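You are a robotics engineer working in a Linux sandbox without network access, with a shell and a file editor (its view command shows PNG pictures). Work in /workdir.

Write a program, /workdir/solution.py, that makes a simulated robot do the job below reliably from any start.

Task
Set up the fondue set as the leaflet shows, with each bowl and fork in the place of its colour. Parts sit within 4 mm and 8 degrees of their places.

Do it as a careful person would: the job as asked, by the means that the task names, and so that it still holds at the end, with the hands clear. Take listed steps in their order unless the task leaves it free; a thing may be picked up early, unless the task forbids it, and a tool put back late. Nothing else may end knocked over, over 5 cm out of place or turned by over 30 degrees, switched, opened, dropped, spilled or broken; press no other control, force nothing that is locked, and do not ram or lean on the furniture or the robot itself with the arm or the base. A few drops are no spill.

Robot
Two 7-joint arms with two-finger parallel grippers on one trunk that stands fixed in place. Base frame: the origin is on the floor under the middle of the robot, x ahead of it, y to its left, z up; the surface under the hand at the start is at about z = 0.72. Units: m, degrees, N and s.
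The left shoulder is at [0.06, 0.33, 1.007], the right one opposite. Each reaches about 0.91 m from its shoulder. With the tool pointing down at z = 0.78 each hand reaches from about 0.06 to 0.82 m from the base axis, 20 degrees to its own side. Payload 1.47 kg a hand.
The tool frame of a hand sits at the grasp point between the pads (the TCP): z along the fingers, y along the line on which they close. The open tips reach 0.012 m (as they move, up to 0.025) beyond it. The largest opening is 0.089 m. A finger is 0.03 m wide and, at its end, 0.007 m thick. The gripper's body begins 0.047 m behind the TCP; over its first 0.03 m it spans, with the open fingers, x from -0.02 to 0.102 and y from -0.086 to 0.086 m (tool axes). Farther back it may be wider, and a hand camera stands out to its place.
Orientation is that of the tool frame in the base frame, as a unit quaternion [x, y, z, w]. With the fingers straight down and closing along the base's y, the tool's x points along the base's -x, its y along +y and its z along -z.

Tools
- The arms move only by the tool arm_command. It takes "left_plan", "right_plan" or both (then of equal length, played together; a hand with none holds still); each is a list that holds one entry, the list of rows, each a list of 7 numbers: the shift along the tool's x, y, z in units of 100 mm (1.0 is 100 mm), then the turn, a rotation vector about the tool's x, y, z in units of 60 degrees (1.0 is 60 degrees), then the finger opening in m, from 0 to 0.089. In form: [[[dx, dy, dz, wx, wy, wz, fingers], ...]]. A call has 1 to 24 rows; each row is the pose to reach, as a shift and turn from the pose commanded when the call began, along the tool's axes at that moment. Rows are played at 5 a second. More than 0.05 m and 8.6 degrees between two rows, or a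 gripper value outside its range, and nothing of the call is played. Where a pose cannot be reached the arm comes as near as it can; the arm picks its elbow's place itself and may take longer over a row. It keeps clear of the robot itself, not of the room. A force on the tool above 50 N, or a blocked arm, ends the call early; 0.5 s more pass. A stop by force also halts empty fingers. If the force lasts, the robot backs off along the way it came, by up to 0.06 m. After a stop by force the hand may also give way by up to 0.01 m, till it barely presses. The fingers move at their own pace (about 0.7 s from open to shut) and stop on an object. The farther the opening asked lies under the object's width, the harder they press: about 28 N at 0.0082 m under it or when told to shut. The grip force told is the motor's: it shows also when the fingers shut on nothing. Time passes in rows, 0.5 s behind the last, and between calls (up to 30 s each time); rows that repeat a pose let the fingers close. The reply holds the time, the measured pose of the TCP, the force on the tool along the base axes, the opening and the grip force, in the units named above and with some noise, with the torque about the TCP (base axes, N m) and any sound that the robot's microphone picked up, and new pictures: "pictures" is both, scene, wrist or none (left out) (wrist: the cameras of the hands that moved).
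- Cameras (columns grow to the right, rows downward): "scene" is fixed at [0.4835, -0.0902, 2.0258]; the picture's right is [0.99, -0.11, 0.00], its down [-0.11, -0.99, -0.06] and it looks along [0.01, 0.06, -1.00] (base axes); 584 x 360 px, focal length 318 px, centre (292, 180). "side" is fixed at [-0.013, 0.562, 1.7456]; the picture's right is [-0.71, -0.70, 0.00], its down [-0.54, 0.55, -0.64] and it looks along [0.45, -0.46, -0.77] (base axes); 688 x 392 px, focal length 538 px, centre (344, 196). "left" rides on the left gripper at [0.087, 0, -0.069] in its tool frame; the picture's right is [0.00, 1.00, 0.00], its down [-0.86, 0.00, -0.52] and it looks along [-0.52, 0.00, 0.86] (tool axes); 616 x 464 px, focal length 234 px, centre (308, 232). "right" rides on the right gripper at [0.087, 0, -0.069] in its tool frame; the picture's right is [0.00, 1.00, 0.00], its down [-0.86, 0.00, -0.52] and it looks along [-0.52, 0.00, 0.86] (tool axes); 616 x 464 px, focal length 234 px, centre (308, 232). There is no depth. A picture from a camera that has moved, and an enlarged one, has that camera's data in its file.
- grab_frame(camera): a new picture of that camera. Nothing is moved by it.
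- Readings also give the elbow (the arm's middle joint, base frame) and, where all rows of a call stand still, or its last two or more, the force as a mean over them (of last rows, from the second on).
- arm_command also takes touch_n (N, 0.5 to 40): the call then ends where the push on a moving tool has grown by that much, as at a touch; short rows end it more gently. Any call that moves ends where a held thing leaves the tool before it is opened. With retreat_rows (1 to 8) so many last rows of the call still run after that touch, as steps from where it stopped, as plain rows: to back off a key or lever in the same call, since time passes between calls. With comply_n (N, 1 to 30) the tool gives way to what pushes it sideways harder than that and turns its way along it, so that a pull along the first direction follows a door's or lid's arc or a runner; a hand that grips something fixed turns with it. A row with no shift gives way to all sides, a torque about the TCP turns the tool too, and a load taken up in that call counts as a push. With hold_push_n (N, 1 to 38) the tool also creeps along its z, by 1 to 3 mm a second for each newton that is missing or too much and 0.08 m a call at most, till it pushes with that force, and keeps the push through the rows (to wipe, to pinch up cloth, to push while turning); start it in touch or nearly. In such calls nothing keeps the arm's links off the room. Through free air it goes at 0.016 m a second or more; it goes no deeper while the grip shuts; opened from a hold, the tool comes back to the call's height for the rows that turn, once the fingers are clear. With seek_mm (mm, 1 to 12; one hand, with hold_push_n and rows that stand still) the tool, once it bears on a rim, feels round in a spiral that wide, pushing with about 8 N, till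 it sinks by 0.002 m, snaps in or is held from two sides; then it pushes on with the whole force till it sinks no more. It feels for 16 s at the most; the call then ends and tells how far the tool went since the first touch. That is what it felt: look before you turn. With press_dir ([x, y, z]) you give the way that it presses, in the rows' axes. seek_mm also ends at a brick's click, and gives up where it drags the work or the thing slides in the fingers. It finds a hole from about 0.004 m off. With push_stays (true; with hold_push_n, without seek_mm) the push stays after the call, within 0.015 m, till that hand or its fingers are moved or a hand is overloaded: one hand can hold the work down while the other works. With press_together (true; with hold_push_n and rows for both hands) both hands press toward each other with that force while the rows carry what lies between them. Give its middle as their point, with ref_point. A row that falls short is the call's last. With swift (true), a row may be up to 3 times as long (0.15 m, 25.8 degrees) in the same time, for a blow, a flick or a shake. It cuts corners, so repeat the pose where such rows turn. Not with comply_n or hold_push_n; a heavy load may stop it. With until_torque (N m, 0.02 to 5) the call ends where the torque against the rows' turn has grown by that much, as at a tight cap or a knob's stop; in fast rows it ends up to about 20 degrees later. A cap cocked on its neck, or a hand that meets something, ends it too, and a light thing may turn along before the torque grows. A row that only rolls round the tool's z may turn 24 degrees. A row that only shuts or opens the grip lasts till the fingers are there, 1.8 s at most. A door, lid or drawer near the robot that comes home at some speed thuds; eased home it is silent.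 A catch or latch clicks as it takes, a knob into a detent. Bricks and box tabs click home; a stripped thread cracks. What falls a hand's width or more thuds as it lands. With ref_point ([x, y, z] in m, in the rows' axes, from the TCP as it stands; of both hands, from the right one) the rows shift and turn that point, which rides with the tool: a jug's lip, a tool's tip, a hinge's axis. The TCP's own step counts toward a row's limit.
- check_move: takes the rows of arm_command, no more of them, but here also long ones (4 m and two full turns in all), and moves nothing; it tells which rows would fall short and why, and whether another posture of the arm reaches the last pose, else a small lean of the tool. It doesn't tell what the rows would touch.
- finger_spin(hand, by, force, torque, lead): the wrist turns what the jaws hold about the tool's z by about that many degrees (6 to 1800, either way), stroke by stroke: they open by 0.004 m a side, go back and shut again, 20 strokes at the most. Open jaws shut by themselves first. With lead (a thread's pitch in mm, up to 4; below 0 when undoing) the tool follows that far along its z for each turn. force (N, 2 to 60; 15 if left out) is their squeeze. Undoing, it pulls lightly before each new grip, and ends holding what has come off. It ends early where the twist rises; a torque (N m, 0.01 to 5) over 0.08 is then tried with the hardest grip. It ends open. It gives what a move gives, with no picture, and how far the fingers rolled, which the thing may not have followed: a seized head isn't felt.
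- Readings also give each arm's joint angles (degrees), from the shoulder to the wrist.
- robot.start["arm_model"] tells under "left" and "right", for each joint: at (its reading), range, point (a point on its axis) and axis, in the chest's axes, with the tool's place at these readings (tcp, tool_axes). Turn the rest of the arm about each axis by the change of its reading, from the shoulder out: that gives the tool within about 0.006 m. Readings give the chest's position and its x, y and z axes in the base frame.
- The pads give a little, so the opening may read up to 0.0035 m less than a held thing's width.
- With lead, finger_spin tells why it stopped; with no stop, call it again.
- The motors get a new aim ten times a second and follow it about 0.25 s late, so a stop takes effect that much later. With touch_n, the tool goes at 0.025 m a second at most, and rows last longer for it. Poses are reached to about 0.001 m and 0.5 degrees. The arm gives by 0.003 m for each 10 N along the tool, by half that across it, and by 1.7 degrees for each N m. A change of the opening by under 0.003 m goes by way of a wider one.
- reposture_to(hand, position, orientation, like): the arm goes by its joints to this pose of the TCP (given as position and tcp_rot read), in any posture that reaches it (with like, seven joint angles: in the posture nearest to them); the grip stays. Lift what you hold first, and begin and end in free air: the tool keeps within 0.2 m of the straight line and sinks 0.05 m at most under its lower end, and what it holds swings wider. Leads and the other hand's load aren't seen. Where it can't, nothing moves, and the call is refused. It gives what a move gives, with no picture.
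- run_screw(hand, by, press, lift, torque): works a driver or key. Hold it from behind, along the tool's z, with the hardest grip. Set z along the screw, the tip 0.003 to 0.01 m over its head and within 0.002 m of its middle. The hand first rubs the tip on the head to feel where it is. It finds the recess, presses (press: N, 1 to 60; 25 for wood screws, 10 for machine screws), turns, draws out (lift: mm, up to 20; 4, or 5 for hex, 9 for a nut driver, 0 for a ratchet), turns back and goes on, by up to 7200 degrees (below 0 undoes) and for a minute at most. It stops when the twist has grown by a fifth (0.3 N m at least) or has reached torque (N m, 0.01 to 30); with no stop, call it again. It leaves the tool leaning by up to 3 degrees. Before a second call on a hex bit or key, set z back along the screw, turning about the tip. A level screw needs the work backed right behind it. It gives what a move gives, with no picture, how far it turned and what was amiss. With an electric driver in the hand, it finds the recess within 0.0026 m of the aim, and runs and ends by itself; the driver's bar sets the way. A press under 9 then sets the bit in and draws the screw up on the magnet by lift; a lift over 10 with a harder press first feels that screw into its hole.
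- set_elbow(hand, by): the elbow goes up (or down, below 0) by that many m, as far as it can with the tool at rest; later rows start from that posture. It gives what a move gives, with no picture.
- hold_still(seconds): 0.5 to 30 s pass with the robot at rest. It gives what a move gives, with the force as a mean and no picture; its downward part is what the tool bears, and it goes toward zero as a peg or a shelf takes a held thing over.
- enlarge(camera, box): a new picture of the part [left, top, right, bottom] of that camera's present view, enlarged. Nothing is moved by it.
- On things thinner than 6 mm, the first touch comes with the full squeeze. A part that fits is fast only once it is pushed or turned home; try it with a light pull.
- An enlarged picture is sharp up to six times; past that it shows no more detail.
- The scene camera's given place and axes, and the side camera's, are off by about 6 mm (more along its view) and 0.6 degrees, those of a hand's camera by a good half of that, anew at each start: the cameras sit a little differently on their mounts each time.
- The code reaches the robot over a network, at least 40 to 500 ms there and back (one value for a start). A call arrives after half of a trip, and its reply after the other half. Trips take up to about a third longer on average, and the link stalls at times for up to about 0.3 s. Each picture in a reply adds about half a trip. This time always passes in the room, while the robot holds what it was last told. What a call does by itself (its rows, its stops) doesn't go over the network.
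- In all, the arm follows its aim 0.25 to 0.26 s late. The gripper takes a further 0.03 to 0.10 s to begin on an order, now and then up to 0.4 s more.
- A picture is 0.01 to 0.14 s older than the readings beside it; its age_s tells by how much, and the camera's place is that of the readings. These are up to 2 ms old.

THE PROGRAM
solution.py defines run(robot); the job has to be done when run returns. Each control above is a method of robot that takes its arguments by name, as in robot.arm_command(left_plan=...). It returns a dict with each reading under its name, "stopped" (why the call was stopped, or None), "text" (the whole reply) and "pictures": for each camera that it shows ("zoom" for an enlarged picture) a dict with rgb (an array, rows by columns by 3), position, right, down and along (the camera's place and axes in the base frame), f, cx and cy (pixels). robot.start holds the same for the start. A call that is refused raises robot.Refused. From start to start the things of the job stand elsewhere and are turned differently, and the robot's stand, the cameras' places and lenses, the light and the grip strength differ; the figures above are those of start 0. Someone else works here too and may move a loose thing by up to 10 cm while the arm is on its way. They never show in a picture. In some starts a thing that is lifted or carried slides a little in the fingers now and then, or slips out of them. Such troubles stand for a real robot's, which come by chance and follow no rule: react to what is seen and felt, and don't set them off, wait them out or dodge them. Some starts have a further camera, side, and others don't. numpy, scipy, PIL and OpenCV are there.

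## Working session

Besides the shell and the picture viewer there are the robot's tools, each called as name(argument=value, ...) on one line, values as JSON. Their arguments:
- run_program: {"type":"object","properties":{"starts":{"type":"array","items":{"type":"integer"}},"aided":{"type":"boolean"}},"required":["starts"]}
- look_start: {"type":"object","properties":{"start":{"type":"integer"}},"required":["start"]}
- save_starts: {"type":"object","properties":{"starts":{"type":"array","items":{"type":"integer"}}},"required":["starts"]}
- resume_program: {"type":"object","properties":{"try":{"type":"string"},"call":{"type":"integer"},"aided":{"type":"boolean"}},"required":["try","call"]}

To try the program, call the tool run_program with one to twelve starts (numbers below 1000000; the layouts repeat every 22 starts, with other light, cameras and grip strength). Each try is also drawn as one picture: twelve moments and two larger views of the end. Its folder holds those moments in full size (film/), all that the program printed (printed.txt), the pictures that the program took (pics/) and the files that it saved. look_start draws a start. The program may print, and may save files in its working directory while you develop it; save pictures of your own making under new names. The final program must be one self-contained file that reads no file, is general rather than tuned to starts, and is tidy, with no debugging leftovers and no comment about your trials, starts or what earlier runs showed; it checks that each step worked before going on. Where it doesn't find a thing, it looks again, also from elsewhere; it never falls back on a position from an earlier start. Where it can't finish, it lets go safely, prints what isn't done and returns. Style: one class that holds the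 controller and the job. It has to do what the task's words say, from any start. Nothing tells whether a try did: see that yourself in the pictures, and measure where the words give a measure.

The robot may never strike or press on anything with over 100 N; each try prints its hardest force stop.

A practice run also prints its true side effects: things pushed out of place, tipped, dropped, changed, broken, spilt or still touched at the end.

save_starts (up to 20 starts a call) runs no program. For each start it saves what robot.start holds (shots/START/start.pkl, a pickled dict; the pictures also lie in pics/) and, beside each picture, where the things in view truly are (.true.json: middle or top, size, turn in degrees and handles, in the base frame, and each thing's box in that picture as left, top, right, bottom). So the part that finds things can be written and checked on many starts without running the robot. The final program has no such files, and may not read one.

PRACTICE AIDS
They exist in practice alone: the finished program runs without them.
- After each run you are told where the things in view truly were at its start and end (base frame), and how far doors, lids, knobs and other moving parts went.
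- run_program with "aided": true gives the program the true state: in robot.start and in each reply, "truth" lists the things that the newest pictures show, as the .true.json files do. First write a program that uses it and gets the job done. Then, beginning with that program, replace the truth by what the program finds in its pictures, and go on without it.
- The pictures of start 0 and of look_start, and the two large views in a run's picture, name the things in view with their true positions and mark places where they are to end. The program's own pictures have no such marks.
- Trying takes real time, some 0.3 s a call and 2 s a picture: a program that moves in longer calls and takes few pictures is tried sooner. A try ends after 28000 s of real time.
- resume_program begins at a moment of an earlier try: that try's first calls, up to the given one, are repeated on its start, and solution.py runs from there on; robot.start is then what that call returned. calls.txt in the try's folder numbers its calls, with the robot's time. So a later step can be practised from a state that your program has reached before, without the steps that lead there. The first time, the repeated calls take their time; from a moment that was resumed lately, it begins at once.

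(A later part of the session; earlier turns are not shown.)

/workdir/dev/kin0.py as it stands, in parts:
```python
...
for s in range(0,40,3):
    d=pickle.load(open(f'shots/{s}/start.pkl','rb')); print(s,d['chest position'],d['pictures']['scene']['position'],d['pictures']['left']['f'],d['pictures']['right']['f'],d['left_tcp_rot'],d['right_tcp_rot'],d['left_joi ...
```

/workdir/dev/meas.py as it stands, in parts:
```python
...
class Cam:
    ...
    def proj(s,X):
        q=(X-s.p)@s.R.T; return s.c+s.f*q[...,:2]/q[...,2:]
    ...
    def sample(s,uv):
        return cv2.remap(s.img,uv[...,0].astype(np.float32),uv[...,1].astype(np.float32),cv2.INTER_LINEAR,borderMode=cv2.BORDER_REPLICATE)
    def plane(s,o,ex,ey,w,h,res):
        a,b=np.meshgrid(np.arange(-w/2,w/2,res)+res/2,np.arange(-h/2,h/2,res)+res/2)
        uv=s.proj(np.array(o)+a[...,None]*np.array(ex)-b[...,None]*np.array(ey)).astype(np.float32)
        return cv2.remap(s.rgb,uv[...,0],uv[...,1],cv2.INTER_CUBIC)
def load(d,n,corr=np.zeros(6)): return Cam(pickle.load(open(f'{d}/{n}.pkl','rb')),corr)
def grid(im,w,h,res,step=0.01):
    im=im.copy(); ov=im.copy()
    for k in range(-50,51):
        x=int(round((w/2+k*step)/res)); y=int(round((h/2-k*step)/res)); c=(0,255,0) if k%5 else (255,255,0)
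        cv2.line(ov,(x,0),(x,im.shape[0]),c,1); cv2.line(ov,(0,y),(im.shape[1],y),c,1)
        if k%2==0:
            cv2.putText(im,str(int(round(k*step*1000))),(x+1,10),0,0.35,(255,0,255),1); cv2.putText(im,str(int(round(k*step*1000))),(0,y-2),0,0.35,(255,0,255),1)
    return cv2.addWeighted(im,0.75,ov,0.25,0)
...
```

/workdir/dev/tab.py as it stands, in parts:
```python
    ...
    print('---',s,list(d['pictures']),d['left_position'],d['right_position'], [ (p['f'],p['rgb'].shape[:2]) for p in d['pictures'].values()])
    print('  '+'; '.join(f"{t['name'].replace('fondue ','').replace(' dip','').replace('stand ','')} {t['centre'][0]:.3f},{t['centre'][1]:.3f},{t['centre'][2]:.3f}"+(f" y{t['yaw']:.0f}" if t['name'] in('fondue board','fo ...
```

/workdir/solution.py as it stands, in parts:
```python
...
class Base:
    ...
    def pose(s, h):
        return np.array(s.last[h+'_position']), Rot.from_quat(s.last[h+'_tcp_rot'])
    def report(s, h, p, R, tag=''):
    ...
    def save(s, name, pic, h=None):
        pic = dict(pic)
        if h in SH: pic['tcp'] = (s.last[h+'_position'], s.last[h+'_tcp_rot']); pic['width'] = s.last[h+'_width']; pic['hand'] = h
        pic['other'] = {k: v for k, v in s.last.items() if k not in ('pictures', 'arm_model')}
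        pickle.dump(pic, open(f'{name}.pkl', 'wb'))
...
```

View /workdir/pics/a.png

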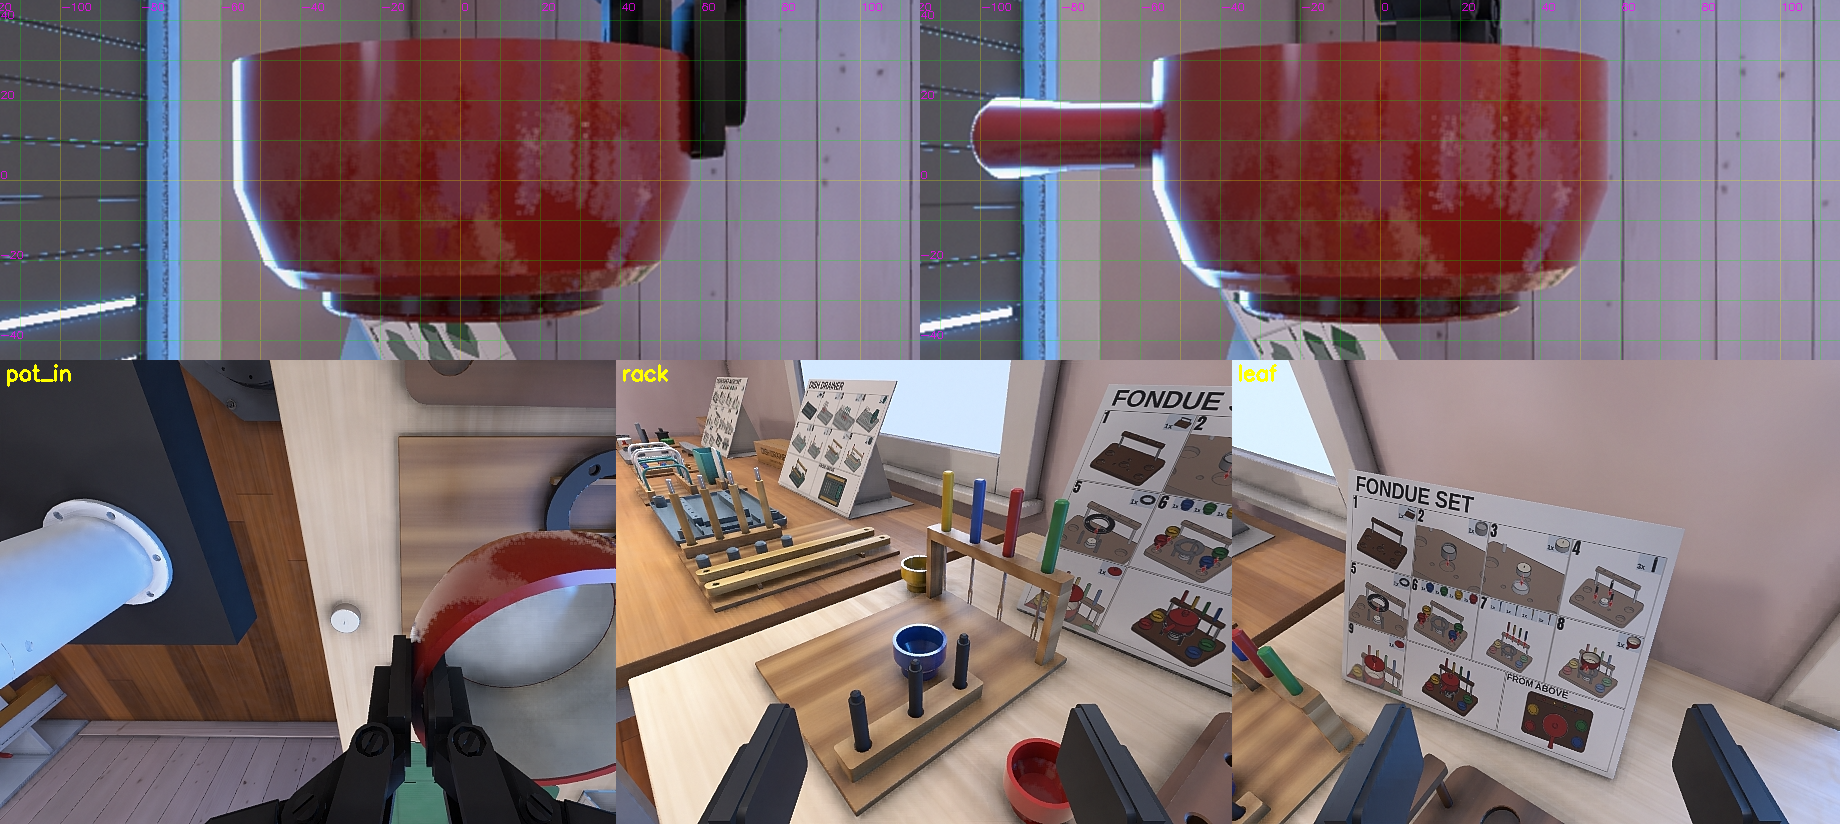

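```bash
cd /workdir
cat > dev/m7.py <<'E'
import sys; sys.path.insert(0,'dev')
from meas import *
corr=np.load('dev/corr0.npy')
cams=[load('runs/006_start0',f'b{i}z',corr[0]) for i in range(8)]+[load('runs/007_start0',f'r{i}',corr[0]) for i in range(6)]
Rb=Rot.from_euler('z',-1,degrees=True).as_matrix(); o=np.array([.5436,-.08,.7432])
for name,cs,r in (('cup',[(0,-20.8)],23.75),('bowl',[(-112,21),(112,21),(-112,-63),(112,-63)],21.5),('leg',[(0,26),(-40.6,-44.4),(40.8,-44.4)],6.7)):
    out=[]
    for dz in np.arange(3,23,1.0):
        g=[]
        for c in cams:
            for cx,cy in cs:
                C=Rb@np.array([cx,cy,0])/1000+o; v=C-c.p; a0=np.arctan2(v[1],v[0]); a=a0+np.linspace(-.5,.5,15); tn=np.hypot(v[0],v[1])/-v[2]
                if tn<.2 or tn*22>1.6*r: continue
                e=np.c_[np.cos(a),np.sin(a),0*a]; X=C+r/1000*e-[0,0,dz/1000]
                g.append(np.linalg.norm(c.sample(c.proj(X+e*.0005)[None])-c.sample(c.proj(X-e*.0005)[None]),axis=2).mean())
        out.append(np.mean(g))
    print(name,' '.join(f'{d:.0f}:{v:.0f}' for d,v in zip(np.arange(3,23),out)))
a=load('runs/009_start0','leaf',corr[0]); b=load('runs/004_start0','leaf2',corr[0])
def corners(x):
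    R=Rot.from_euler('ZY',x[3:5]).as_matrix(); w,h=x[5:7]
    return np.array([[0,w/2,0],[0,-w/2,0],[0,w/2,h],[0,-w/2,h]])@R.T+x[:3]
r=least_squares(lambda x:np.r_[(a.proj(corners(x))-[[110,326],[381,418],[117,110],[452,169]]).ravel(),(b.proj(corners(x))[:3]-[[461,150],[192,183],[520,381]]).ravel()],[.75,0,.72,0,.4,.4,.3])
print(r.x,np.degrees(r.x[3:5]),r.fun.round(1))
x=r.x; R=Rot.from_euler('ZY',x[3:5]).as_matrix()
im=grid(a.plane(x[:3]+R[:,2]*.15,-R[:,1],R[:,2],.44,.32,.0005),.44,.32,.0005)
c=load('runs/009_start0','rack',corr[0])
im2=grid(c.plane([.628,.27,.8],[0,-1,0],[0,0,1],.28,.16,.0005),.28,.16,.0005); im3=grid(c.plane([.47,.181,.75],[1,0,0],[0,0,1],.28,.16,.0005),.28,.16,.0005)
cv2.imwrite('pics/a.png',np.hstack([im[:640],np.vstack([im2[:320],im3[:320]])])[...,::-1])
E
python3 dev/m7.py
```

```text
cup 3:25 4:14 5:8 6:5 7:4 8:5 9:6 10:16 11:33 12:40 13:32 14:22 15:14 16:10 17:7 18:6 19:6 20:6 21:5 22:5
bowl 3:14 4:8 5:5 6:4 7:4 8:6 9:10 10:23 11:36 12:32 13:19 14:11 15:7 16:6 17:5 18:5 19:5 20:5 21:5 22:5
leg 3:35 4:20 5:12 6:7 7:6 8:8 9:15 10:26 11:36 12:39 13:33 14:24 15:16 16:10 17:7 18:6 19:5 20:4 21:4 22:4
[0.7417 0.0606 0.7191 0.1562 0.5278 0.4215 0.3054] [ 8.9523 30.2403] [-0.2 -4.3  0.1  1.5 -0.4  0.  -0.4 -1.1 -2.1 -2.6 -0.1  0.6  0.1 -1. ]
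```

View /workdir/pics/a.png

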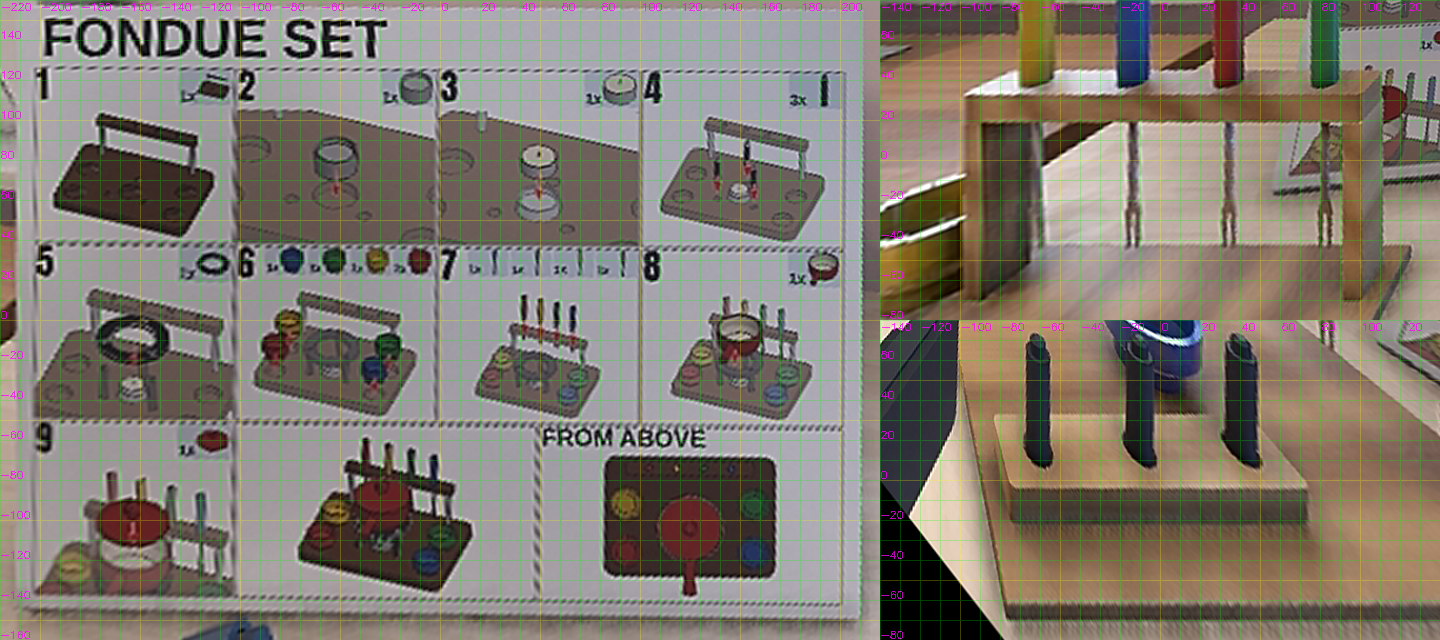

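```bash
cd /workdir
mkdir -p src; cat > src/a_head.py <<'E'
"""Sets up the fondue set as its leaflet shows.

Every thing is known by its shape. The hand cameras find the things by fitting their outlines to the
edges in the pictures; grasps and paths are planned against those shapes. Each part is measured again
before it is gripped, while it is held and after it is let go.

Poses are 4 x 4 matrices in the base frame. Shapes are written in mm, all else is in m and degrees.
"""
import itertools
from types import SimpleNamespace as Record

import cv2
import numpy as np
from scipy.optimize import least_squares
from scipy.spatial import Delaunay
from scipy.spatial.transform import Rotation

MM = 0.001
TABLE = 0.72
UP = np.array([0.0, 0.0, 1.0])
HANDS = ('right', 'left')
WIDEST = 0.089


# ---------------------------------------------------------------- poses

def pose(at=(0, 0, 0), axes='z', angles=0.0):
    """The pose at a point, turned by Euler angles."""
    result = np.eye(4)
    result[:3, :3] = Rotation.from_euler(axes, angles, degrees=True).as_matrix()
    result[:3, 3] = at
    return result


def nudge(change):
    """The pose made of a shift and a rotation vector in radians."""
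    result = np.eye(4)
    result[:3, :3] = cv2.Rodrigues(np.array(change[3:], float))[0]
    result[:3, 3] = change[:3]
    return result


def shifted(place, by):
    result = np.array(place)
    result[..., :3, 3] += by
    return result


def apply(place, points):
    return points @ place[:3, :3].T + place[:3, 3]


def unapply(place, points):
    return (points - place[:3, 3]) @ place[:3, :3]


def between(first, second):
    """The second pose in the axes of the first."""
    return np.linalg.inv(first) @ second


def length(vectors):
    return np.sqrt(np.einsum('...i,...i', vectors, vectors))


def unit(vectors):
    return vectors / np.maximum(length(vectors), 1e-12)[..., None]


def angle(first, second):
    return np.degrees(np.arccos(np.clip(np.einsum('...i,...i', unit(first), unit(second)), -1, 1)))


def turn_of(place):
    return np.degrees(Rotation.from_matrix(place[:3, :3]).as_rotvec())


def heading(vectors):
    return np.degrees(np.arctan2(vectors[..., 1], vectors[..., 0]))


def wrapped(degrees, period=360):
    return (degrees + period / 2) % period - period / 2


def tool_pose(coordinates):
    """Tool poses from x, y, z, the heading of the camera's side, the fingers' lean to that side and their roll."""
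    coordinates = np.asarray(coordinates, float)
    result = np.zeros(coordinates.shape[:-1] + (4, 4))
    turn = Rotation.from_euler('ZYX', coordinates[..., 3:] * [1, -1, 1], degrees=True)
    result[..., :3, :3] = turn.as_matrix() * [1, -1, -1]
    result[..., :3, 3] = coordinates[..., :3]
    result[..., 3, 3] = 1
    return result


def glide(start, end, step=0.03):
    """Poses on the straight way from one pose to another, without the first."""
    turn = np.radians(turn_of(between(start, end)))
    shift = end[:3, 3] - start[:3, 3]
    count = int(max(1, np.ceil(length(shift) / step), np.ceil(np.degrees(length(turn)) / 7)))
    return [shifted(start @ nudge(np.r_[0, 0, 0, turn * part]), shift * part)
            for part in np.arange(1, count + 1) / count]


# ---------------------------------------------------------------- solids

def block(low, high, corner=0, place=np.eye(4)):
    """A box between two corners; its upright edges are rounded by corner."""
    low, high = np.minimum(low, high) * MM, np.maximum(low, high) * MM
    half = (high - low) / 2
    return Record(place=place @ pose((low + high) / 2), half=half, reach=length(half), corner=corner * MM, profile=None)


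def turned(profile, place=np.eye(4)):
    """A solid of revolution about z from its (radius, height) outline, which runs outward from below."""
    profile = np.array(profile, float) * MM
    middle = (profile[:, 1].min() + profile[:, 1].max()) / 2
    profile[:, 1] -= middle
    half = profile.max(axis=0)[[0, 0, 1]]
    cell, border = 0.2 * MM, 30 * MM
    corner = np.array([-half[0] - border, -half[2] - border])
    columns, rows = np.ceil(-2 * corner / cell).astype(int)
    inside = np.zeros((rows, columns), np.uint8)
    for side in (1, -1):
        cv2.fillPoly(inside, [np.round((profile * [side, 1] - corner) / cell).astype(np.int32)], 1)
    field = cv2.distanceTransform(1 - inside, cv2.DIST_L2, 5) - cv2.distanceTransform(inside, cv2.DIST_L2, 5)
    return Record(place=place @ pose((0, 0, middle)), half=half, reach=np.hypot(half[0], half[2]), profile=profile,
                  field=(field + 1) * cell, cell=cell, origin=corner)


def rod(radius, height, place=np.eye(4)):
    return turned([(0, 0), (radius, 0), (radius, height), (0, height)], place)


def distance_to(solid, points):
    """Signed distances of points, given in the solid's own axes."""
    if solid.profile is None:
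        beyond = np.abs(points) - solid.half
        return length(np.maximum(beyond, 0)) + np.minimum(beyond.max(axis=-1), 0)
    cells = (np.stack([np.hypot(points[..., 0], points[..., 1]), points[..., 2]], -1) - solid.origin) / solid.cell
    within = np.clip(cells, 0, np.array(solid.field.shape[::-1]) - 1)
    index = (within + 0.5).astype(int)
    return solid.field[index[..., 1], index[..., 0]] + length(cells - within) * solid.cell


def hides(solid, points, eye, margin):
    """Which of the points the solid, grown by the margin, hides from the eye; all in the solid's own axes."""
    rays = eye - points
    with np.errstate(divide='ignore', invalid='ignore'):
        low, high = (-solid.half - margin - points) / rays, (solid.half + margin - points) / rays
    enter = np.maximum(np.fmin(low, high).max(axis=1), 0)
    leave = np.minimum(np.fmax(low, high).min(axis=1), 1)
    hit = enter < leave
    if solid.profile is not None and hit.any():
        steps = np.linspace(enter[hit], leave[hit], 40, axis=1)
        hit[hit] = (distance_to(solid, points[hit, None] + steps[..., None] * rays[hit, None]) < margin).any(axis=1)
    return hit


def circle(radius, centre, spacing):
    """Points of a level circle with their tangents."""
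    turns = np.linspace(0, 2 * np.pi, max(12, int(2 * np.pi * radius / spacing)), endpoint=False)
    outward = np.c_[np.cos(turns), np.sin(turns), 0 * turns]
    return outward * radius + centre, np.cross(UP, outward)


def line(start, end, spacing):
    """Points of a line with their tangents."""
    count = int(round(length(end - start) / spacing))
    parts = (np.arange(count) + 0.5) / max(count, 1)
    return start + parts[:, None] * (end - start), np.tile(unit(end - start), (count, 1))


def edges_of(solid, eye, spacing):
    """The creases and contours of a solid as seen from the eye, as pieces of points and tangents."""
    if solid.profile is None:
        for axis, first, second in itertools.product(range(2 if solid.corner else 3), (-1, 1), (-1, 1)):
            along = np.eye(3)[axis] * (solid.half[axis] - solid.corner)
            middle = np.roll([0, first, second], axis) * solid.half
            yield line(middle - along, middle + along, spacing)
        return
    corners = solid.profile
    sides = np.roll(corners, -1, axis=0) - corners
    normals = unit(sides[:, ::-1] * [1, -1])
    for (radius, height), side, normal, earlier in zip(corners, sides, normals, np.roll(normals, 1, axis=0)):
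        if radius > 0:
            points, tangents = circle(radius, UP * height, spacing)
            facing = [np.einsum('ij,ij->i', np.c_[points[:, :2] / radius * n[0], np.full(len(points), n[1])],
                                eye - points) > 0 for n in (earlier, normal)]
            convex = earlier[0] * normal[1] - earlier[1] * normal[0] > 0
            shown = (facing[0] != facing[1]) & convex | facing[0] & facing[1] & (angle(earlier, normal) > 70)
            yield points[shown], tangents[shown]
        if normal[0] > 0.1:
            cosine = (radius - normal[1] * (eye[2] - height) / normal[0]) / max(np.hypot(*eye[:2]), 1e-9)
            for turn in np.arccos(cosine) * np.array([-1, 1]) + np.arctan2(eye[1], eye[0]) if abs(cosine) < 1 else ():
                plane = np.array([[np.cos(turn), np.sin(turn), 0], UP])
                yield line(np.array([radius, height]) @ plane, (np.array([radius, height]) + side) @ plane, spacing)


def skin_of(solid, spacing):
    """Points spread over the surface of a solid, in the axes of the thing that it belongs to."""
    if solid.profile is None:
        ticks = [np.linspace(-half, half, int(np.ceil(2 * half / spacing)) + 1) for half in solid.half]
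        points = np.stack(np.meshgrid(*ticks), -1).reshape(-1, 3)
        return apply(solid.place, points[np.isclose(np.abs(points), solid.half).any(axis=1)])
    rings = [corner for start, end in zip(solid.profile[:-1], solid.profile[1:])
             for corner in np.linspace(start, end, int(np.ceil(length(end - start) / spacing)), endpoint=False)]
    return apply(solid.place, np.vstack([circle(radius, UP * height, spacing)[0] for radius, height in rings if radius]))


def shape(*solids, holes=(), **traits):
    """A thing's shape: its solids, and the rims of its holes as (x, y, z, radius)."""
    skin = np.vstack([skin_of(solid, min(0.012, max(0.005, solid.reach / 8))) for solid in solids])
    middle = (skin.min(axis=0) + skin.max(axis=0)) / 2
    return Record(solids=solids, holes=np.array(holes, float).reshape(-1, 4) * MM, skin=skin, middle=middle,
                  reach=length(skin - middle).max(), **traits)

E
cat > src/b_shapes.py <<'E'

# ---------------------------------------------------------------- the set

LEG_HOLES = [(47 * np.cos(turn), 47 * np.sin(turn)) for turn in np.radians([90, 210, 330])]
BOWL_RECESSES = [(-112, -42), (-112, 42), (112, 42), (112, -42)]
RAIL_HOLES = [(-72, 105), (-24, 105), (24, 105), (72, 105)]
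RACK_LEGS = [(-105, -75), (-50, -75), (5, -75)]
RACK_FORKS = [(120, -75), (120, -25), (120, 25), (120, 75)]
SHEET = pose(axes='y', angles=30)

SHAPES = {
    'board': shape(block((-150, -85, 0), (150, 125, 24), 20), block((-110, 93, 104), (110, 117, 118), 5),
                   *(rod(5, 80, pose((x * MM, 0.105, 0.024))) for x in (-100, 100)),
                   holes=[(0, 0, 24, 23.75)] + [(*at, 24, 6.7) for at in LEG_HOLES]
                   + [(*at, 24, 21.5) for at in BOWL_RECESSES] + [(*at, 118, 4.55) for at in RAIL_HOLES]),
    'rack': shape(block((-135, -110, 0), (135, 110, 8)), block((-125, -89, 8), (24, -61, 26), 3),
                  block((108, -99, 99), (132, 99, 112), 2),
                  *(block((108, side * 91, 8), (132, side * 99, 99)) for side in (-1, 1))),
    'tray': shape(block((-136, -129, 0), (136, 129, 8)),
                  *(block((19, y - 3, 8), (113, y + 3, 20)) for y in (98.5, 43.5)),
                  *(block((34, y - 3, 8), (114, y + 3, 20)) for y in (-36, -96))),
    'leaflet': shape(block((0, -210, 0), (3, 210, 305), place=SHEET)),
    'cup': shape(turned([(0, 0), (21.5, 0), (22.5, 1), (22.5, 24), (19.8, 24), (19.8, 16), (0, 16)])),
    'tea light': shape(turned([(0, 0), (18, 0), (19, 1), (19, 16), (0, 16)])),
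    'leg': shape(turned([(0, 0), (5, 0), (6, 1), (6, 69), (4, 69), (4, 75), (3, 76), (0, 76)])),
    'ring': shape(turned([(36, 0), (59, 0), (59, 8), (36, 8), (36, 0)]), holes=[(*at, 8, 5) for at in LEG_HOLES]),
    'bowl': shape(turned([(0, 0), (19, 0), (20, 1), (20, 12), (27, 22), (27, 42), (24, 42), (24, 23), (17, 14), (0, 14)])),
    'fork': shape(turned([(0, 24), (2, 24), (2, 70), (3, 70), (4.2, 72), (4.2, 86), (6.5, 86), (6.5, 154),
                          (4.5, 156), (0, 156)]), block((-3.3, -0.7, 0), (3.3, 0.7, 24))),
    'pot': shape(turned([(0, 0), (33, 0), (34, 1), (34, 6), (39, 6), (46, 11), (55, 30), (55, 60), (51, 60), (51, 30),
                         (43, 14), (0, 14)]),
                 turned([(0, 55), (8, 55), (8, 95), (9.5, 115), (7, 118), (0, 118)], pose((0, 0, 0.041), 'x', 90))),
    'lid': shape(turned([(0, 0), (49.5, 0), (50.5, 1), (50.5, 8), (56, 8), (56, 12), (35, 17), (8, 19), (8, 23),
                         (13, 27), (13, 39), (10, 42), (0, 42)])),
}

E
cat > src/c_arm.py <<'E'

# ---------------------------------------------------------------- the robot's build

UPPER_ARM, FOREARM, WRIST = (0.0525, 0.293), (0.0775, 0.3425), (0.076, 0.247)
PAD_WIDTH = 0.033
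PALM = (block((-24, -53, -47), (31, 53, -85)), block((-34, -51, -85), (37, 51, -152)),
        block((-57, -17, -83), (-30, 17, -118)), rod(40, 150, pose((0, 0, -0.30))))
CAMERA_MOUNT = (block((-13, -13, -13), (13, 13, 13), place=pose((0.094, 0, -0.083), 'y', -31)),
                block((-36, -4, -4), (36, 4, 4), place=pose((0.064, 0, -0.104), 'y', -33)))
PALM_SKIN = np.vstack([skin_of(solid, 0.012) for solid in PALM + CAMERA_MOUNT])


def fingertip(opening):
    """How far the fingertips reach beyond the TCP."""
    return 0.012 - 0.042 + np.sqrt(0.055 ** 2 - (0.0355 - (WIDEST - opening) / 2) ** 2)


@functools.lru_cache(maxsize=None)
def fingers(opening_mm):
    """The solids and the skin of both fingers with their links, in the tool's axes."""
    face, tip, knuckle = opening_mm / 2, fingertip(opening_mm * MM) / MM, 55 + 0.38 * opening_mm
    solids = []
    for side in (-1, 1):
        solids += [block((-16.5, side * face, tip), (16.5, side * (face + 7), tip - 41)),
                   block((-9, side * (face + 7), tip - 8), (9, side * (face + 14), tip - 41)),
                   block((-16, side * (face + 2), tip - 41), (16, side * (face + 20), -47)),
                   block((-8, side * (face + 20), tip - 46), (8, side * (face + 34), -60)),
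                   block((-8, side * (face + 20), tip - 56), (8, side * knuckle, -85))]
    return solids, np.vstack([skin_of(solid, 0.008) for solid in solids])


def arm_posture(shoulder, tools):
    """The joint angles, wrist, elbow and stretch of an arm that reaches the tool poses with its elbow on top."""
    upper, fore = np.hypot(*UPPER_ARM), np.hypot(*FOREARM)
    along, flange = tools[:, :3, 2], tools[:, :3, 3] - WRIST[1] * tools[:, :3, 2] - shoulder
    forearm = unit((tools[:, :3, 3] - shoulder) * [1, 1, 0])
    for _ in range(6):
        wrist = flange + WRIST[0] * np.cross(unit(np.cross(forearm, along)), along)
        stretch = length(wrist)
        bend = np.arccos(np.clip((stretch ** 2 - upper ** 2 - fore ** 2) / (2 * upper * fore), -1, 1))
        swing = np.arctan2(wrist[:, 1], wrist[:, 0])
        rise = (np.arctan2(np.hypot(wrist[:, 0], wrist[:, 1]), wrist[:, 2])
                - np.arctan2(fore * np.sin(bend), upper + fore * np.cos(bend)))
        slope = rise + bend + np.arctan2(*FOREARM)
        forearm = np.c_[np.cos(swing) * np.sin(slope), np.sin(swing) * np.sin(slope), np.cos(slope)]
    hand = Rotation.from_euler('ZY', np.c_[swing, slope]).as_matrix().transpose(0, 2, 1) @ tools[:, :3, :3] * [-1, -1, 1]
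    lift = rise - np.arctan2(*UPPER_ARM)
    joints = np.degrees(np.c_[swing, lift, 0 * swing, slope - lift, np.arctan2(hand[:, 1, 2], hand[:, 0, 2]),
                              np.arccos(np.clip(hand[:, 2, 2], -1, 1)), np.arctan2(hand[:, 2, 1], -hand[:, 2, 0])])
    if shoulder[1] > 0:
        joints[:, ::2] *= -1
    elbow = upper * np.c_[np.cos(swing) * np.sin(rise), np.sin(swing) * np.sin(rise), np.cos(rise)]
    return Record(joints=joints, wrist=wrist + shoulder, elbow=elbow + shoulder, stretch=stretch)


def strain(posture):
    """How near postures are to the arm's limits: 0 when at ease, infinite beyond them."""
    joints = np.abs(posture.joints)
    near = np.maximum(0, [(posture.stretch - 0.59) / 0.052, (joints[:, 3] - 155) / 17, (joints[:, 4] - 50) / 50,
                          (35 - joints[:, 5]) / 22, (joints[:, 5] - 130) / 30, (joints[:, 6] - 110) / 45])
    return np.where(near.max(axis=0) > 1, np.inf, (near ** 2).sum(axis=0))

E
sed -i 's/^import itertools/import functools\nimport itertools/' src/a_head.py
cat > dev/collect.py <<'E'

import pickle
class Collector:
    def __init__(self, robot):
        self.robot = robot; self.reading = dict(robot.start)
        self.shoulder = {h: np.array(robot.start['arm_model'][h]['point'][0]) + robot.start['chest position'] for h in HANDS}
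        self.views = []
        self.mount = {}
        for h in HANDS:
            p = robot.start['pictures'][h]; C = np.eye(4); C[:3,:3] = np.array([p['right'],p['down'],p['along']]).T; C[:3,3] = p['position']
            self.mount[h] = between(self.tool(h), C)
    def tool(self, h):
        T = np.eye(4); T[:3,:3] = Rotation.from_quat(self.reading[h+'_tcp_rot']).as_matrix(); T[:3,3] = self.reading[h+'_position']; return T
    def repo(self, h, T):
        q = arm_posture(self.shoulder[h], T[None]).joints[0]
        self.reading = self.robot.reposture_to(hand=h, position=T[:3,3].tolist(), orientation=Rotation.from_matrix(T[:3,:3]).as_quat().tolist(), like=q.tolist())
    def look(self, name, h, target, radius, dist, swing=0):
        target = np.array(target); az = heading(target-self.shoulder[h])
        c = np.array([[0,0,0,az+swing,l,0] for l in (0,10,20,30,40,50)], float); T = tool_pose(c)
        ray = np.array([-np.sin(np.radians(15)),0,np.cos(np.radians(15))])
        T[:,:3,3] = target - T[:,:3,:3] @ (ray*dist + self.mount[h][:3,3])
        cost = strain(arm_posture(self.shoulder[h], T)) + np.abs(c[:,4]-15)/30
        k = np.argmin(cost)
        if not np.isfinite(cost[k]): print('no view', name); return
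        self.repo(h, T[k]); self.reading = self.robot.hold_still(seconds=0.5)
        P = unapply(self.tool(h) @ self.mount[h], circle(radius, target, 0.02)[0]); uv = P[:,:2]/P[:,2:]*233.5+[308,232]
        lo = np.maximum(uv.min(0), 0); hi = np.minimum(uv.max(0), [616,464])
        p = self.robot.enlarge(camera=h, box=[int(v) for v in (*lo, *hi)])['pictures']['zoom']
        p.update(hand=h, name=name, mount=self.mount[h], width=self.reading[h+'_width']); self.views.append(p)
def run(robot):
    c = Collector(robot)
    truth = list(robot.start['truth'])
    B = [t for t in truth if t['name']=='fondue board'][0]['centre']; B = [B[0], B[1], 0.75]
    c.repo('left', tool_pose([0.33,0.55,1.12,30,0,0]))
    c.look('r_mid', 'right', [0.57,-0.06,0.73], 0.26, 0.46)
    r = robot.check_move(right_plan=[[[0,0,-0.3,0,0,0,0.05],[0,0,-0.6,0,0,0,0.05]]]); print({k:v for k,v in r.items()})
    r = robot.check_move(right_plan=[[[0.4*k,0,0,0,0,0,0.05] for k in range(1,12)]]); print({k:v for k,v in r.items()})
    for s in (-75, 0, 75): c.look(f'r_cal{s}', 'right', B, 0.17, 0.33, s)
    c.look('r_near', 'right', [0.42,-0.42,0.73], 0.24, 0.44)
    c.look('r_far', 'right', [0.71,-0.42,0.73], 0.24, 0.44)
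    c.look('r_leaf', 'right', [0.85,0.0,0.82], 0.26, 0.45)
    c.repo('right', tool_pose([0.33,-0.55,1.12,-30,0,0]))
    for s in (-75, 0, 75): c.look(f'l_cal{s}', 'left', B, 0.17, 0.35, s)
    c.look('l_near', 'left', [0.44,0.26,0.73], 0.24, 0.44)
    c.look('l_far', 'left', [0.72,0.28,0.73], 0.22, 0.46)
    pickle.dump(c.views, open('views.pkl','wb'))
E
cat src/a_head.py src/b_shapes.py src/c_arm.py dev/collect.py > solution.py; python3 -c "
import time;t=time.time()
from solution import *
print(time.time()-t, len(PALM_SKIN), len(fingers(40)[1]), {k:len(s.skin) for k,s in SHAPES.items()})
print(arm_posture(np.array([.06,-.33,1.007]), tool_pose([[0.624,-0.037,0.981,27,1.15,0],[.402,-.278,.94,90,0,0]])))"
```

```text
0.5637478828430176 996 732 {'board': 1686, 'rack': 1810, 'tray': 1800, 'leaflet': 1944, 'cup': 370, 'tea light': 195, 'leg': 240, 'ring': 480, 'bowl': 682, 'fork': 300, 'pot': 1144, 'lid': 589}
namespace(joints=array([[ 2.74553248e+01,  3.29639314e+01,  0.00000000e+00,
         6.94336748e+01, -9.39978595e-03,  7.64524303e+01,
         4.57434986e-01],
       [ 8.64542253e+00, -2.24301906e+01,  0.00000000e+00,
         1.43583991e+02,  9.29137281e-16,  5.88461998e+01,
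        -8.13545775e+01]]), wrist=array([[ 0.5521578 , -0.07428641,  1.22642498],
       [ 0.32686355, -0.28942426,  1.187     ]]), elbow=array([[ 0.2405557 , -0.23618751,  1.22426506],
       [-0.00254934, -0.33951043,  1.29786489]]), stretch=array([0.5964529, 0.3244419]))
```

run_program(starts=[0,1,2,3,4,5,6,7,8,9,10], aided=true)

```text
start 0: the program ran to its end; ended at 51 s after 40 calls; force stops 0; side effects: none; picture: runs/010_start0/film.png
truly, at the start (base frame, m): fondue board middle [0.543, -0.08, 0.779], turned -1.0 degrees; stand leg middle [0.415, 0.195, 0.768], turned -90.0 degrees; stand leg middle [0.47, 0.195, 0.768], turned -90.0 degrees; stand leg middle [0.525, 0.195, 0.768], turned -90.0 degrees; candle cup middle [0.378, -0.539, 0.732], turned 54.0 degrees; tea light middle [0.311, -0.427, 0.728], turned -75.0 degrees; pot ring middle [0.597, -0.278, 0.744], turned -90.0 degrees; fondue pot middle [0.455, -0.31, 0.758], turned 0.0 degrees; fondue lid middle [0.537, -0.471, 0.75], turned -90.0 degrees; red dip bowl middle [0.499, 0.082, 0.741], turned -45.0 degrees; red fondue fork middle [0.64, 0.245, 0.824], turned -90.0 degrees; yellow dip bowl middle [0.647, 0.408, 0.741], turned -33.0 degrees; yellow fondue fork middle [0.64, 0.345, 0.824], turned -90.0 degrees; green dip bowl middle [0.36, 0.1, 0.741], turned -15.0 degrees; green fondue fork middle [0.64, 0.195, 0.824], turned -90.0 degrees; blue dip bowl middle [0.521, 0.252, 0.749], turned -32.0 degrees
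truly, at the end (base frame, m): fondue board middle [0.543, -0.08, 0.779], turned -1.0 degrees; stand leg middle [0.415, 0.195, 0.768], turned -90.0 degrees; stand leg middle [0.47, 0.195, 0.768], turned -90.0 degrees; stand leg middle [0.525, 0.195, 0.768], turned -90.0 degrees; candle cup middle [0.378, -0.539, 0.732], turned 54.0 degrees; tea light middle [0.311, -0.427, 0.728], turned -75.0 degrees; pot ring middle [0.597, -0.278, 0.744], turned -90.0 degrees; fondue pot middle [0.455, -0.31, 0.758], turned 0.0 degrees; fondue lid middle [0.537, -0.471, 0.75], turned -90.0 degrees; red dip bowl middle [0.499, 0.082, 0.741], turned -45.0 degrees; red fondue fork middle [0.64, 0.245, 0.824], turned -90.0 degrees; yellow dip bowl middle [0.647, 0.408, 0.741], turned -33.0 degrees; yellow fondue fork middle [0.64, 0.345, 0.824], turned -90.0 degrees; green dip bowl middle [0.36, 0.1, 0.741], turned -15.0 degrees; green fondue fork middle [0.64, 0.195, 0.824], turned -90.0 degrees; blue dip bowl middle [0.521, 0.252, 0.749], turned -32.0 degrees
 'right hand would fall short': 'row 4, 5, 6, 7, 8, 9, 10, 11 (row 4: the arm is stretched; short by 0.037 m and 0.0 degrees; no clear posture reaches the last pose from here)', 'truth': [{'name': 'fondue board', 'centre': [0.543, -0.08, 0.779], 'size': [0.3, 0.21, 0.118], 'yaw': -1.0, 'tilt': 0, 'foot_top_z': [0.72, 0.838]}, {'name': 'stand leg', 'centre': [0.415, 0.195, 0.768], 'size': [0.012, 0.012, 0.076], 'yaw': -90.0, 'tilt': 0, 'foot_top_z': [0.73, 0.806]}, {'name': 'stand leg', 'centre': [0.47, 0.195, 0.768], 'size': [0.012, 0.012, 0.076], 'yaw': -90.0, 'tilt': 0, 'foot_top_z': [0.73, 0.806]}, {'name': 'stand leg', 'centre': [0.525, 0.195, 0.768], 'size': [0.012, 0.012, 0.076], 'yaw': -90.0, 'tilt': 0, 'foot_top_z': [0.73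, 0.806]}, {'name': 'candle cup', 'centre': [0.378, -0.539, 0.732], 'size': [0.045, 0.045, 0.024], 'yaw': 54.0, 'tilt': 0, 'foot_top_z': [0.72, 0.744]}, {'name': 'tea light', 'centre': [0.311, -0.427, 0.728], 'size': [0.038, 0.038, 0.016], 'yaw': -75.0, 'tilt': 0, 'foot_top_z': [0.72, 0.736]}, {'name': 'pot ring', 'centre': [0.597, -0.278, 0.744], 'size': [0.118, 0.118, 0.008], 'yaw': -90.0, 'tilt': 0, 'foot_top_z': [0.74, 0.748]}, {'name': 'fondue pot', 'centre': [0.455, -0.31, 0.758], 'size': [0.11, 0.173, 0.06], 'yaw': 0.0, 'tilt': 0, 'foot_top_z': [0.728, 0.788]}, {'name': 'fondue lid', 'centre': [0.537, -0.471, 0.75], 'size': [0.112, 0.112, 0.042], 'yaw': -90.0, 'tilt': 12, 'foot_top_z': [0.717, 0.783]}, {'name': 'red dip bowl', 'centre': [0.499, 0.082, 0.741], 'size': [0.054, 0.054, 0.042], 'yaw': -45.0, 'tilt': 0, 'foot_top_z': [0.72, 0.762]}, {'name': 'red fondue fork', 'centre': [0.64, 0.245, 0.824], 'size': [0.013, 0.013, 0.156], 'yaw': -90.0, 'tilt': 0, 'foot_top_z': [0.746, 0.902]}, {'name': 'yellow dip bowl', 'centre': [0.647, 0.408, 0.741], 'size': [0.054, 0.054, 0.042], 'yaw': -33.0, 'tilt': 0, 'foot_top_z': [0.72, 0.762]}, {'name': 'yellow fondue fork', 'centre': [0.64, 0.345, 0.824], 'size': [0.013, 0.013, 0.156], 'yaw': -90.0, 'tilt': 0, 'foot_top_z': [0.746, 0.902]}, {'name': 'green dip bowl', 'centre': [0.36, 0.1, 0.741], 'size': [0.054, 0.054, 0.042], 'yaw': -15.0, 'tilt': 0, 'foot_top_z': [0.72, 0.762]}, {'name': 'green fondue fork', 'centre': [0.64, 0.195, 0.824], 'size': [0.013, 0.013, 0.156], 'yaw': -90.0, 'tilt': 0, 'foot_top_z': [0.746, 0.902]}, {'name': 'blue dip bowl', 'centre': [0.521, 0.252, 0.749], 'size': [0.054, 0.054, 0.042], 'yaw': -32.0, 'tilt': 0, 'foot_top_z': [0.728, 0.77]}], 'pictures': {}}

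start 1: the program ran to its end; ended at 56 s after 40 calls; force stops 0; side effects: none; picture: runs/010_start1/film.png
truly, at the start (base frame, m): fondue board middle [0.574, -0.119, 0.779], turned 178.0 degrees; stand leg middle [0.515, 0.095, 0.768], turned -90.0 degrees; stand leg middle [0.57, 0.095, 0.768], turned -90.0 degrees; stand leg middle [0.625, 0.095, 0.768], turned -90.0 degrees; candle cup middle [0.433, -0.426, 0.732], turned 109.0 degrees; tea light middle [0.576, -0.582, 0.733], turned 180.0 degrees; pot ring middle [0.701, -0.371, 0.744], turned -87.0 degrees; fondue pot middle [0.561, -0.411, 0.758], turned 3.0 degrees; fondue lid middle [0.709, -0.499, 0.757], turned -87.0 degrees; red dip bowl middle [0.43, 0.226, 0.741], turned 118.0 degrees; red fondue fork middle [0.74, 0.145, 0.824], turned -90.0 degrees; yellow dip bowl middle [0.839, 0.191, 0.741], turned -4.0 degrees; yellow fondue fork middle [0.74, 0.245, 0.824], turned -90.0 degrees; green dip bowl middle [0.678, 0.264, 0.749], turned 176.0 degrees; green fondue fork middle [0.74, 0.095, 0.824], turned -90.0 degrees; blue dip bowl middle [0.423, 0.132, 0.741], turned -44.0 degrees
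truly, at the end (base frame, m): fondue board middle [0.574, -0.119, 0.779], turned 178.0 degrees; stand leg middle [0.515, 0.095, 0.768], turned -90.0 degrees; stand leg middle [0.57, 0.095, 0.768], turned -90.0 degrees; stand leg middle [0.625, 0.095, 0.768], turned -90.0 degrees; candle cup middle [0.433, -0.426, 0.732], turned 109.0 degrees; tea light middle [0.576, -0.582, 0.733], turned 180.0 degrees; pot ring middle [0.701, -0.371, 0.744], turned -87.0 degrees; fondue pot middle [0.561, -0.411, 0.758], turned 3.0 degrees; fondue lid middle [0.709, -0.499, 0.757], turned -87.0 degrees; red dip bowl middle [0.43, 0.226, 0.741], turned 118.0 degrees; red fondue fork middle [0.74, 0.145, 0.824], turned -90.0 degrees; yellow dip bowl middle [0.839, 0.191, 0.741], turned -4.0 degrees; yellow fondue fork middle [0.74, 0.245, 0.824], turned -90.0 degrees; green dip bowl middle [0.678, 0.264, 0.749], turned 176.0 degrees; green fondue fork middle [0.74, 0.095, 0.824], turned -90.0 degrees; blue dip bowl middle [0.423, 0.132, 0.741], turned -44.0 degrees
 hand would fall short': 'row 4, 5, 6, 7, 8, 9, 10, 11 (row 4: the arm is stretched; short by 0.037 m and 0.0 degrees; no clear posture reaches the last pose from here)', 'truth': [{'name': 'fondue board', 'centre': [0.574, -0.119, 0.779], 'size': [0.3, 0.21, 0.118], 'yaw': 178.0, 'tilt': 0, 'foot_top_z': [0.72, 0.838]}, {'name': 'stand leg', 'centre': [0.515, 0.095, 0.768], 'size': [0.012, 0.012, 0.076], 'yaw': -90.0, 'tilt': 0, 'foot_top_z': [0.73, 0.806]}, {'name': 'stand leg', 'centre': [0.57, 0.095, 0.768], 'size': [0.012, 0.012, 0.076], 'yaw': -90.0, 'tilt': 0, 'foot_top_z': [0.73, 0.806]}, {'name': 'stand leg', 'centre': [0.625, 0.095, 0.768], 'size': [0.012, 0.012, 0.076], 'yaw': -90.0, 'tilt': 0, 'foot_top_z': [0.73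, 0.806]}, {'name': 'candle cup', 'centre': [0.433, -0.426, 0.732], 'size': [0.045, 0.045, 0.024], 'yaw': 109.0, 'tilt': 0, 'foot_top_z': [0.72, 0.744]}, {'name': 'tea light', 'centre': [0.576, -0.582, 0.733], 'size': [0.038, 0.038, 0.016], 'yaw': 180.0, 'tilt': 17, 'foot_top_z': [0.719, 0.746]}, {'name': 'pot ring', 'centre': [0.701, -0.371, 0.744], 'size': [0.118, 0.118, 0.008], 'yaw': -87.0, 'tilt': 0, 'foot_top_z': [0.74, 0.748]}, {'name': 'fondue pot', 'centre': [0.561, -0.411, 0.758], 'size': [0.11, 0.173, 0.06], 'yaw': 3.0, 'tilt': 0, 'foot_top_z': [0.728, 0.788]}, {'name': 'fondue lid', 'centre': [0.709, -0.499, 0.757], 'size': [0.112, 0.112, 0.042], 'yaw': -87.0, 'tilt': 0, 'foot_top_z': [0.736, 0.778]}, {'name': 'red dip bowl', 'centre': [0.43, 0.226, 0.741], 'size': [0.054, 0.054, 0.042], 'yaw': 118.0, 'tilt': 0, 'foot_top_z': [0.72, 0.762]}, {'name': 'red fondue fork', 'centre': [0.74, 0.145, 0.824], 'size': [0.013, 0.013, 0.156], 'yaw': -90.0, 'tilt': 0, 'foot_top_z': [0.746, 0.902]}, {'name': 'yellow dip bowl', 'centre': [0.839, 0.191, 0.741], 'size': [0.054, 0.054, 0.042], 'yaw': -4.0, 'tilt': 0, 'foot_top_z': [0.72, 0.762]}, {'name': 'yellow fondue fork', 'centre': [0.74, 0.245, 0.824], 'size': [0.013, 0.013, 0.156], 'yaw': -90.0, 'tilt': 0, 'foot_top_z': [0.746, 0.902]}, {'name': 'green dip bowl', 'centre': [0.678, 0.264, 0.749], 'size': [0.054, 0.054, 0.042], 'yaw': 176.0, 'tilt': 0, 'foot_top_z': [0.728, 0.77]}, {'name': 'green fondue fork', 'centre': [0.74, 0.095, 0.824], 'size': [0.013, 0.013, 0.156], 'yaw': -90.0, 'tilt': 0, 'foot_top_z': [0.746, 0.902]}, {'name': 'blue dip bowl', 'centre': [0.423, 0.132, 0.741], 'size': [0.054, 0.054, 0.042], 'yaw': -44.0, 'tilt': 0, 'foot_top_z': [0.72, 0.762]}], 'pictures': {}}

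start 2: the program ran to its end; ended at 59 s after 40 calls; force stops 0; side effects: none; picture: runs/010_start2/film.png
truly, at the start (base frame, m): fondue board middle [0.543, -0.072, 0.779], turned -175.0 degrees; stand leg middle [0.415, 0.195, 0.768], turned -90.0 degrees; stand leg middle [0.47, 0.195, 0.768], turned -90.0 degrees; stand leg middle [0.525, 0.195, 0.768], turned -90.0 degrees; candle cup middle [0.335, -0.457, 0.732], turned -179.0 degrees; tea light middle [0.463, -0.606, 0.728], turned 92.0 degrees; pot ring middle [0.597, -0.278, 0.744], turned -90.0 degrees; fondue pot middle [0.455, -0.31, 0.758], turned 0.0 degrees; fondue lid middle [0.624, -0.478, 0.75], turned -127.0 degrees; red dip bowl middle [0.409, 0.284, 0.749], turned 88.0 degrees; red fondue fork middle [0.64, 0.245, 0.824], turned -90.0 degrees; yellow dip bowl middle [0.579, 0.402, 0.741], turned -24.0 degrees; yellow fondue fork middle [0.64, 0.345, 0.824], turned -90.0 degrees; green dip bowl middle [0.477, 0.375, 0.749], turned -178.0 degrees; green fondue fork middle [0.64, 0.195, 0.824], turned -90.0 degrees; blue dip bowl middle [0.671, 0.102, 0.741], turned -55.0 degrees
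truly, at the end (base frame, m): fondue board middle [0.543, -0.072, 0.779], turned -175.0 degrees; stand leg middle [0.415, 0.195, 0.768], turned -90.0 degrees; stand leg middle [0.47, 0.195, 0.768], turned -90.0 degrees; stand leg middle [0.525, 0.195, 0.768], turned -90.0 degrees; candle cup middle [0.335, -0.457, 0.732], turned -179.0 degrees; tea light middle [0.463, -0.606, 0.728], turned 92.0 degrees; pot ring middle [0.597, -0.278, 0.744], turned -90.0 degrees; fondue pot middle [0.455, -0.31, 0.758], turned 0.0 degrees; fondue lid middle [0.624, -0.478, 0.75], turned -127.0 degrees; red dip bowl middle [0.409, 0.284, 0.749], turned 88.0 degrees; red fondue fork middle [0.64, 0.245, 0.824], turned -90.0 degrees; yellow dip bowl middle [0.579, 0.402, 0.741], turned -24.0 degrees; yellow fondue fork middle [0.64, 0.345, 0.824], turned -90.0 degrees; green dip bowl middle [0.477, 0.375, 0.749], turned -178.0 degrees; green fondue fork middle [0.64, 0.195, 0.824], turned -90.0 degrees; blue dip bowl middle [0.671, 0.102, 0.741], turned -55.0 degrees
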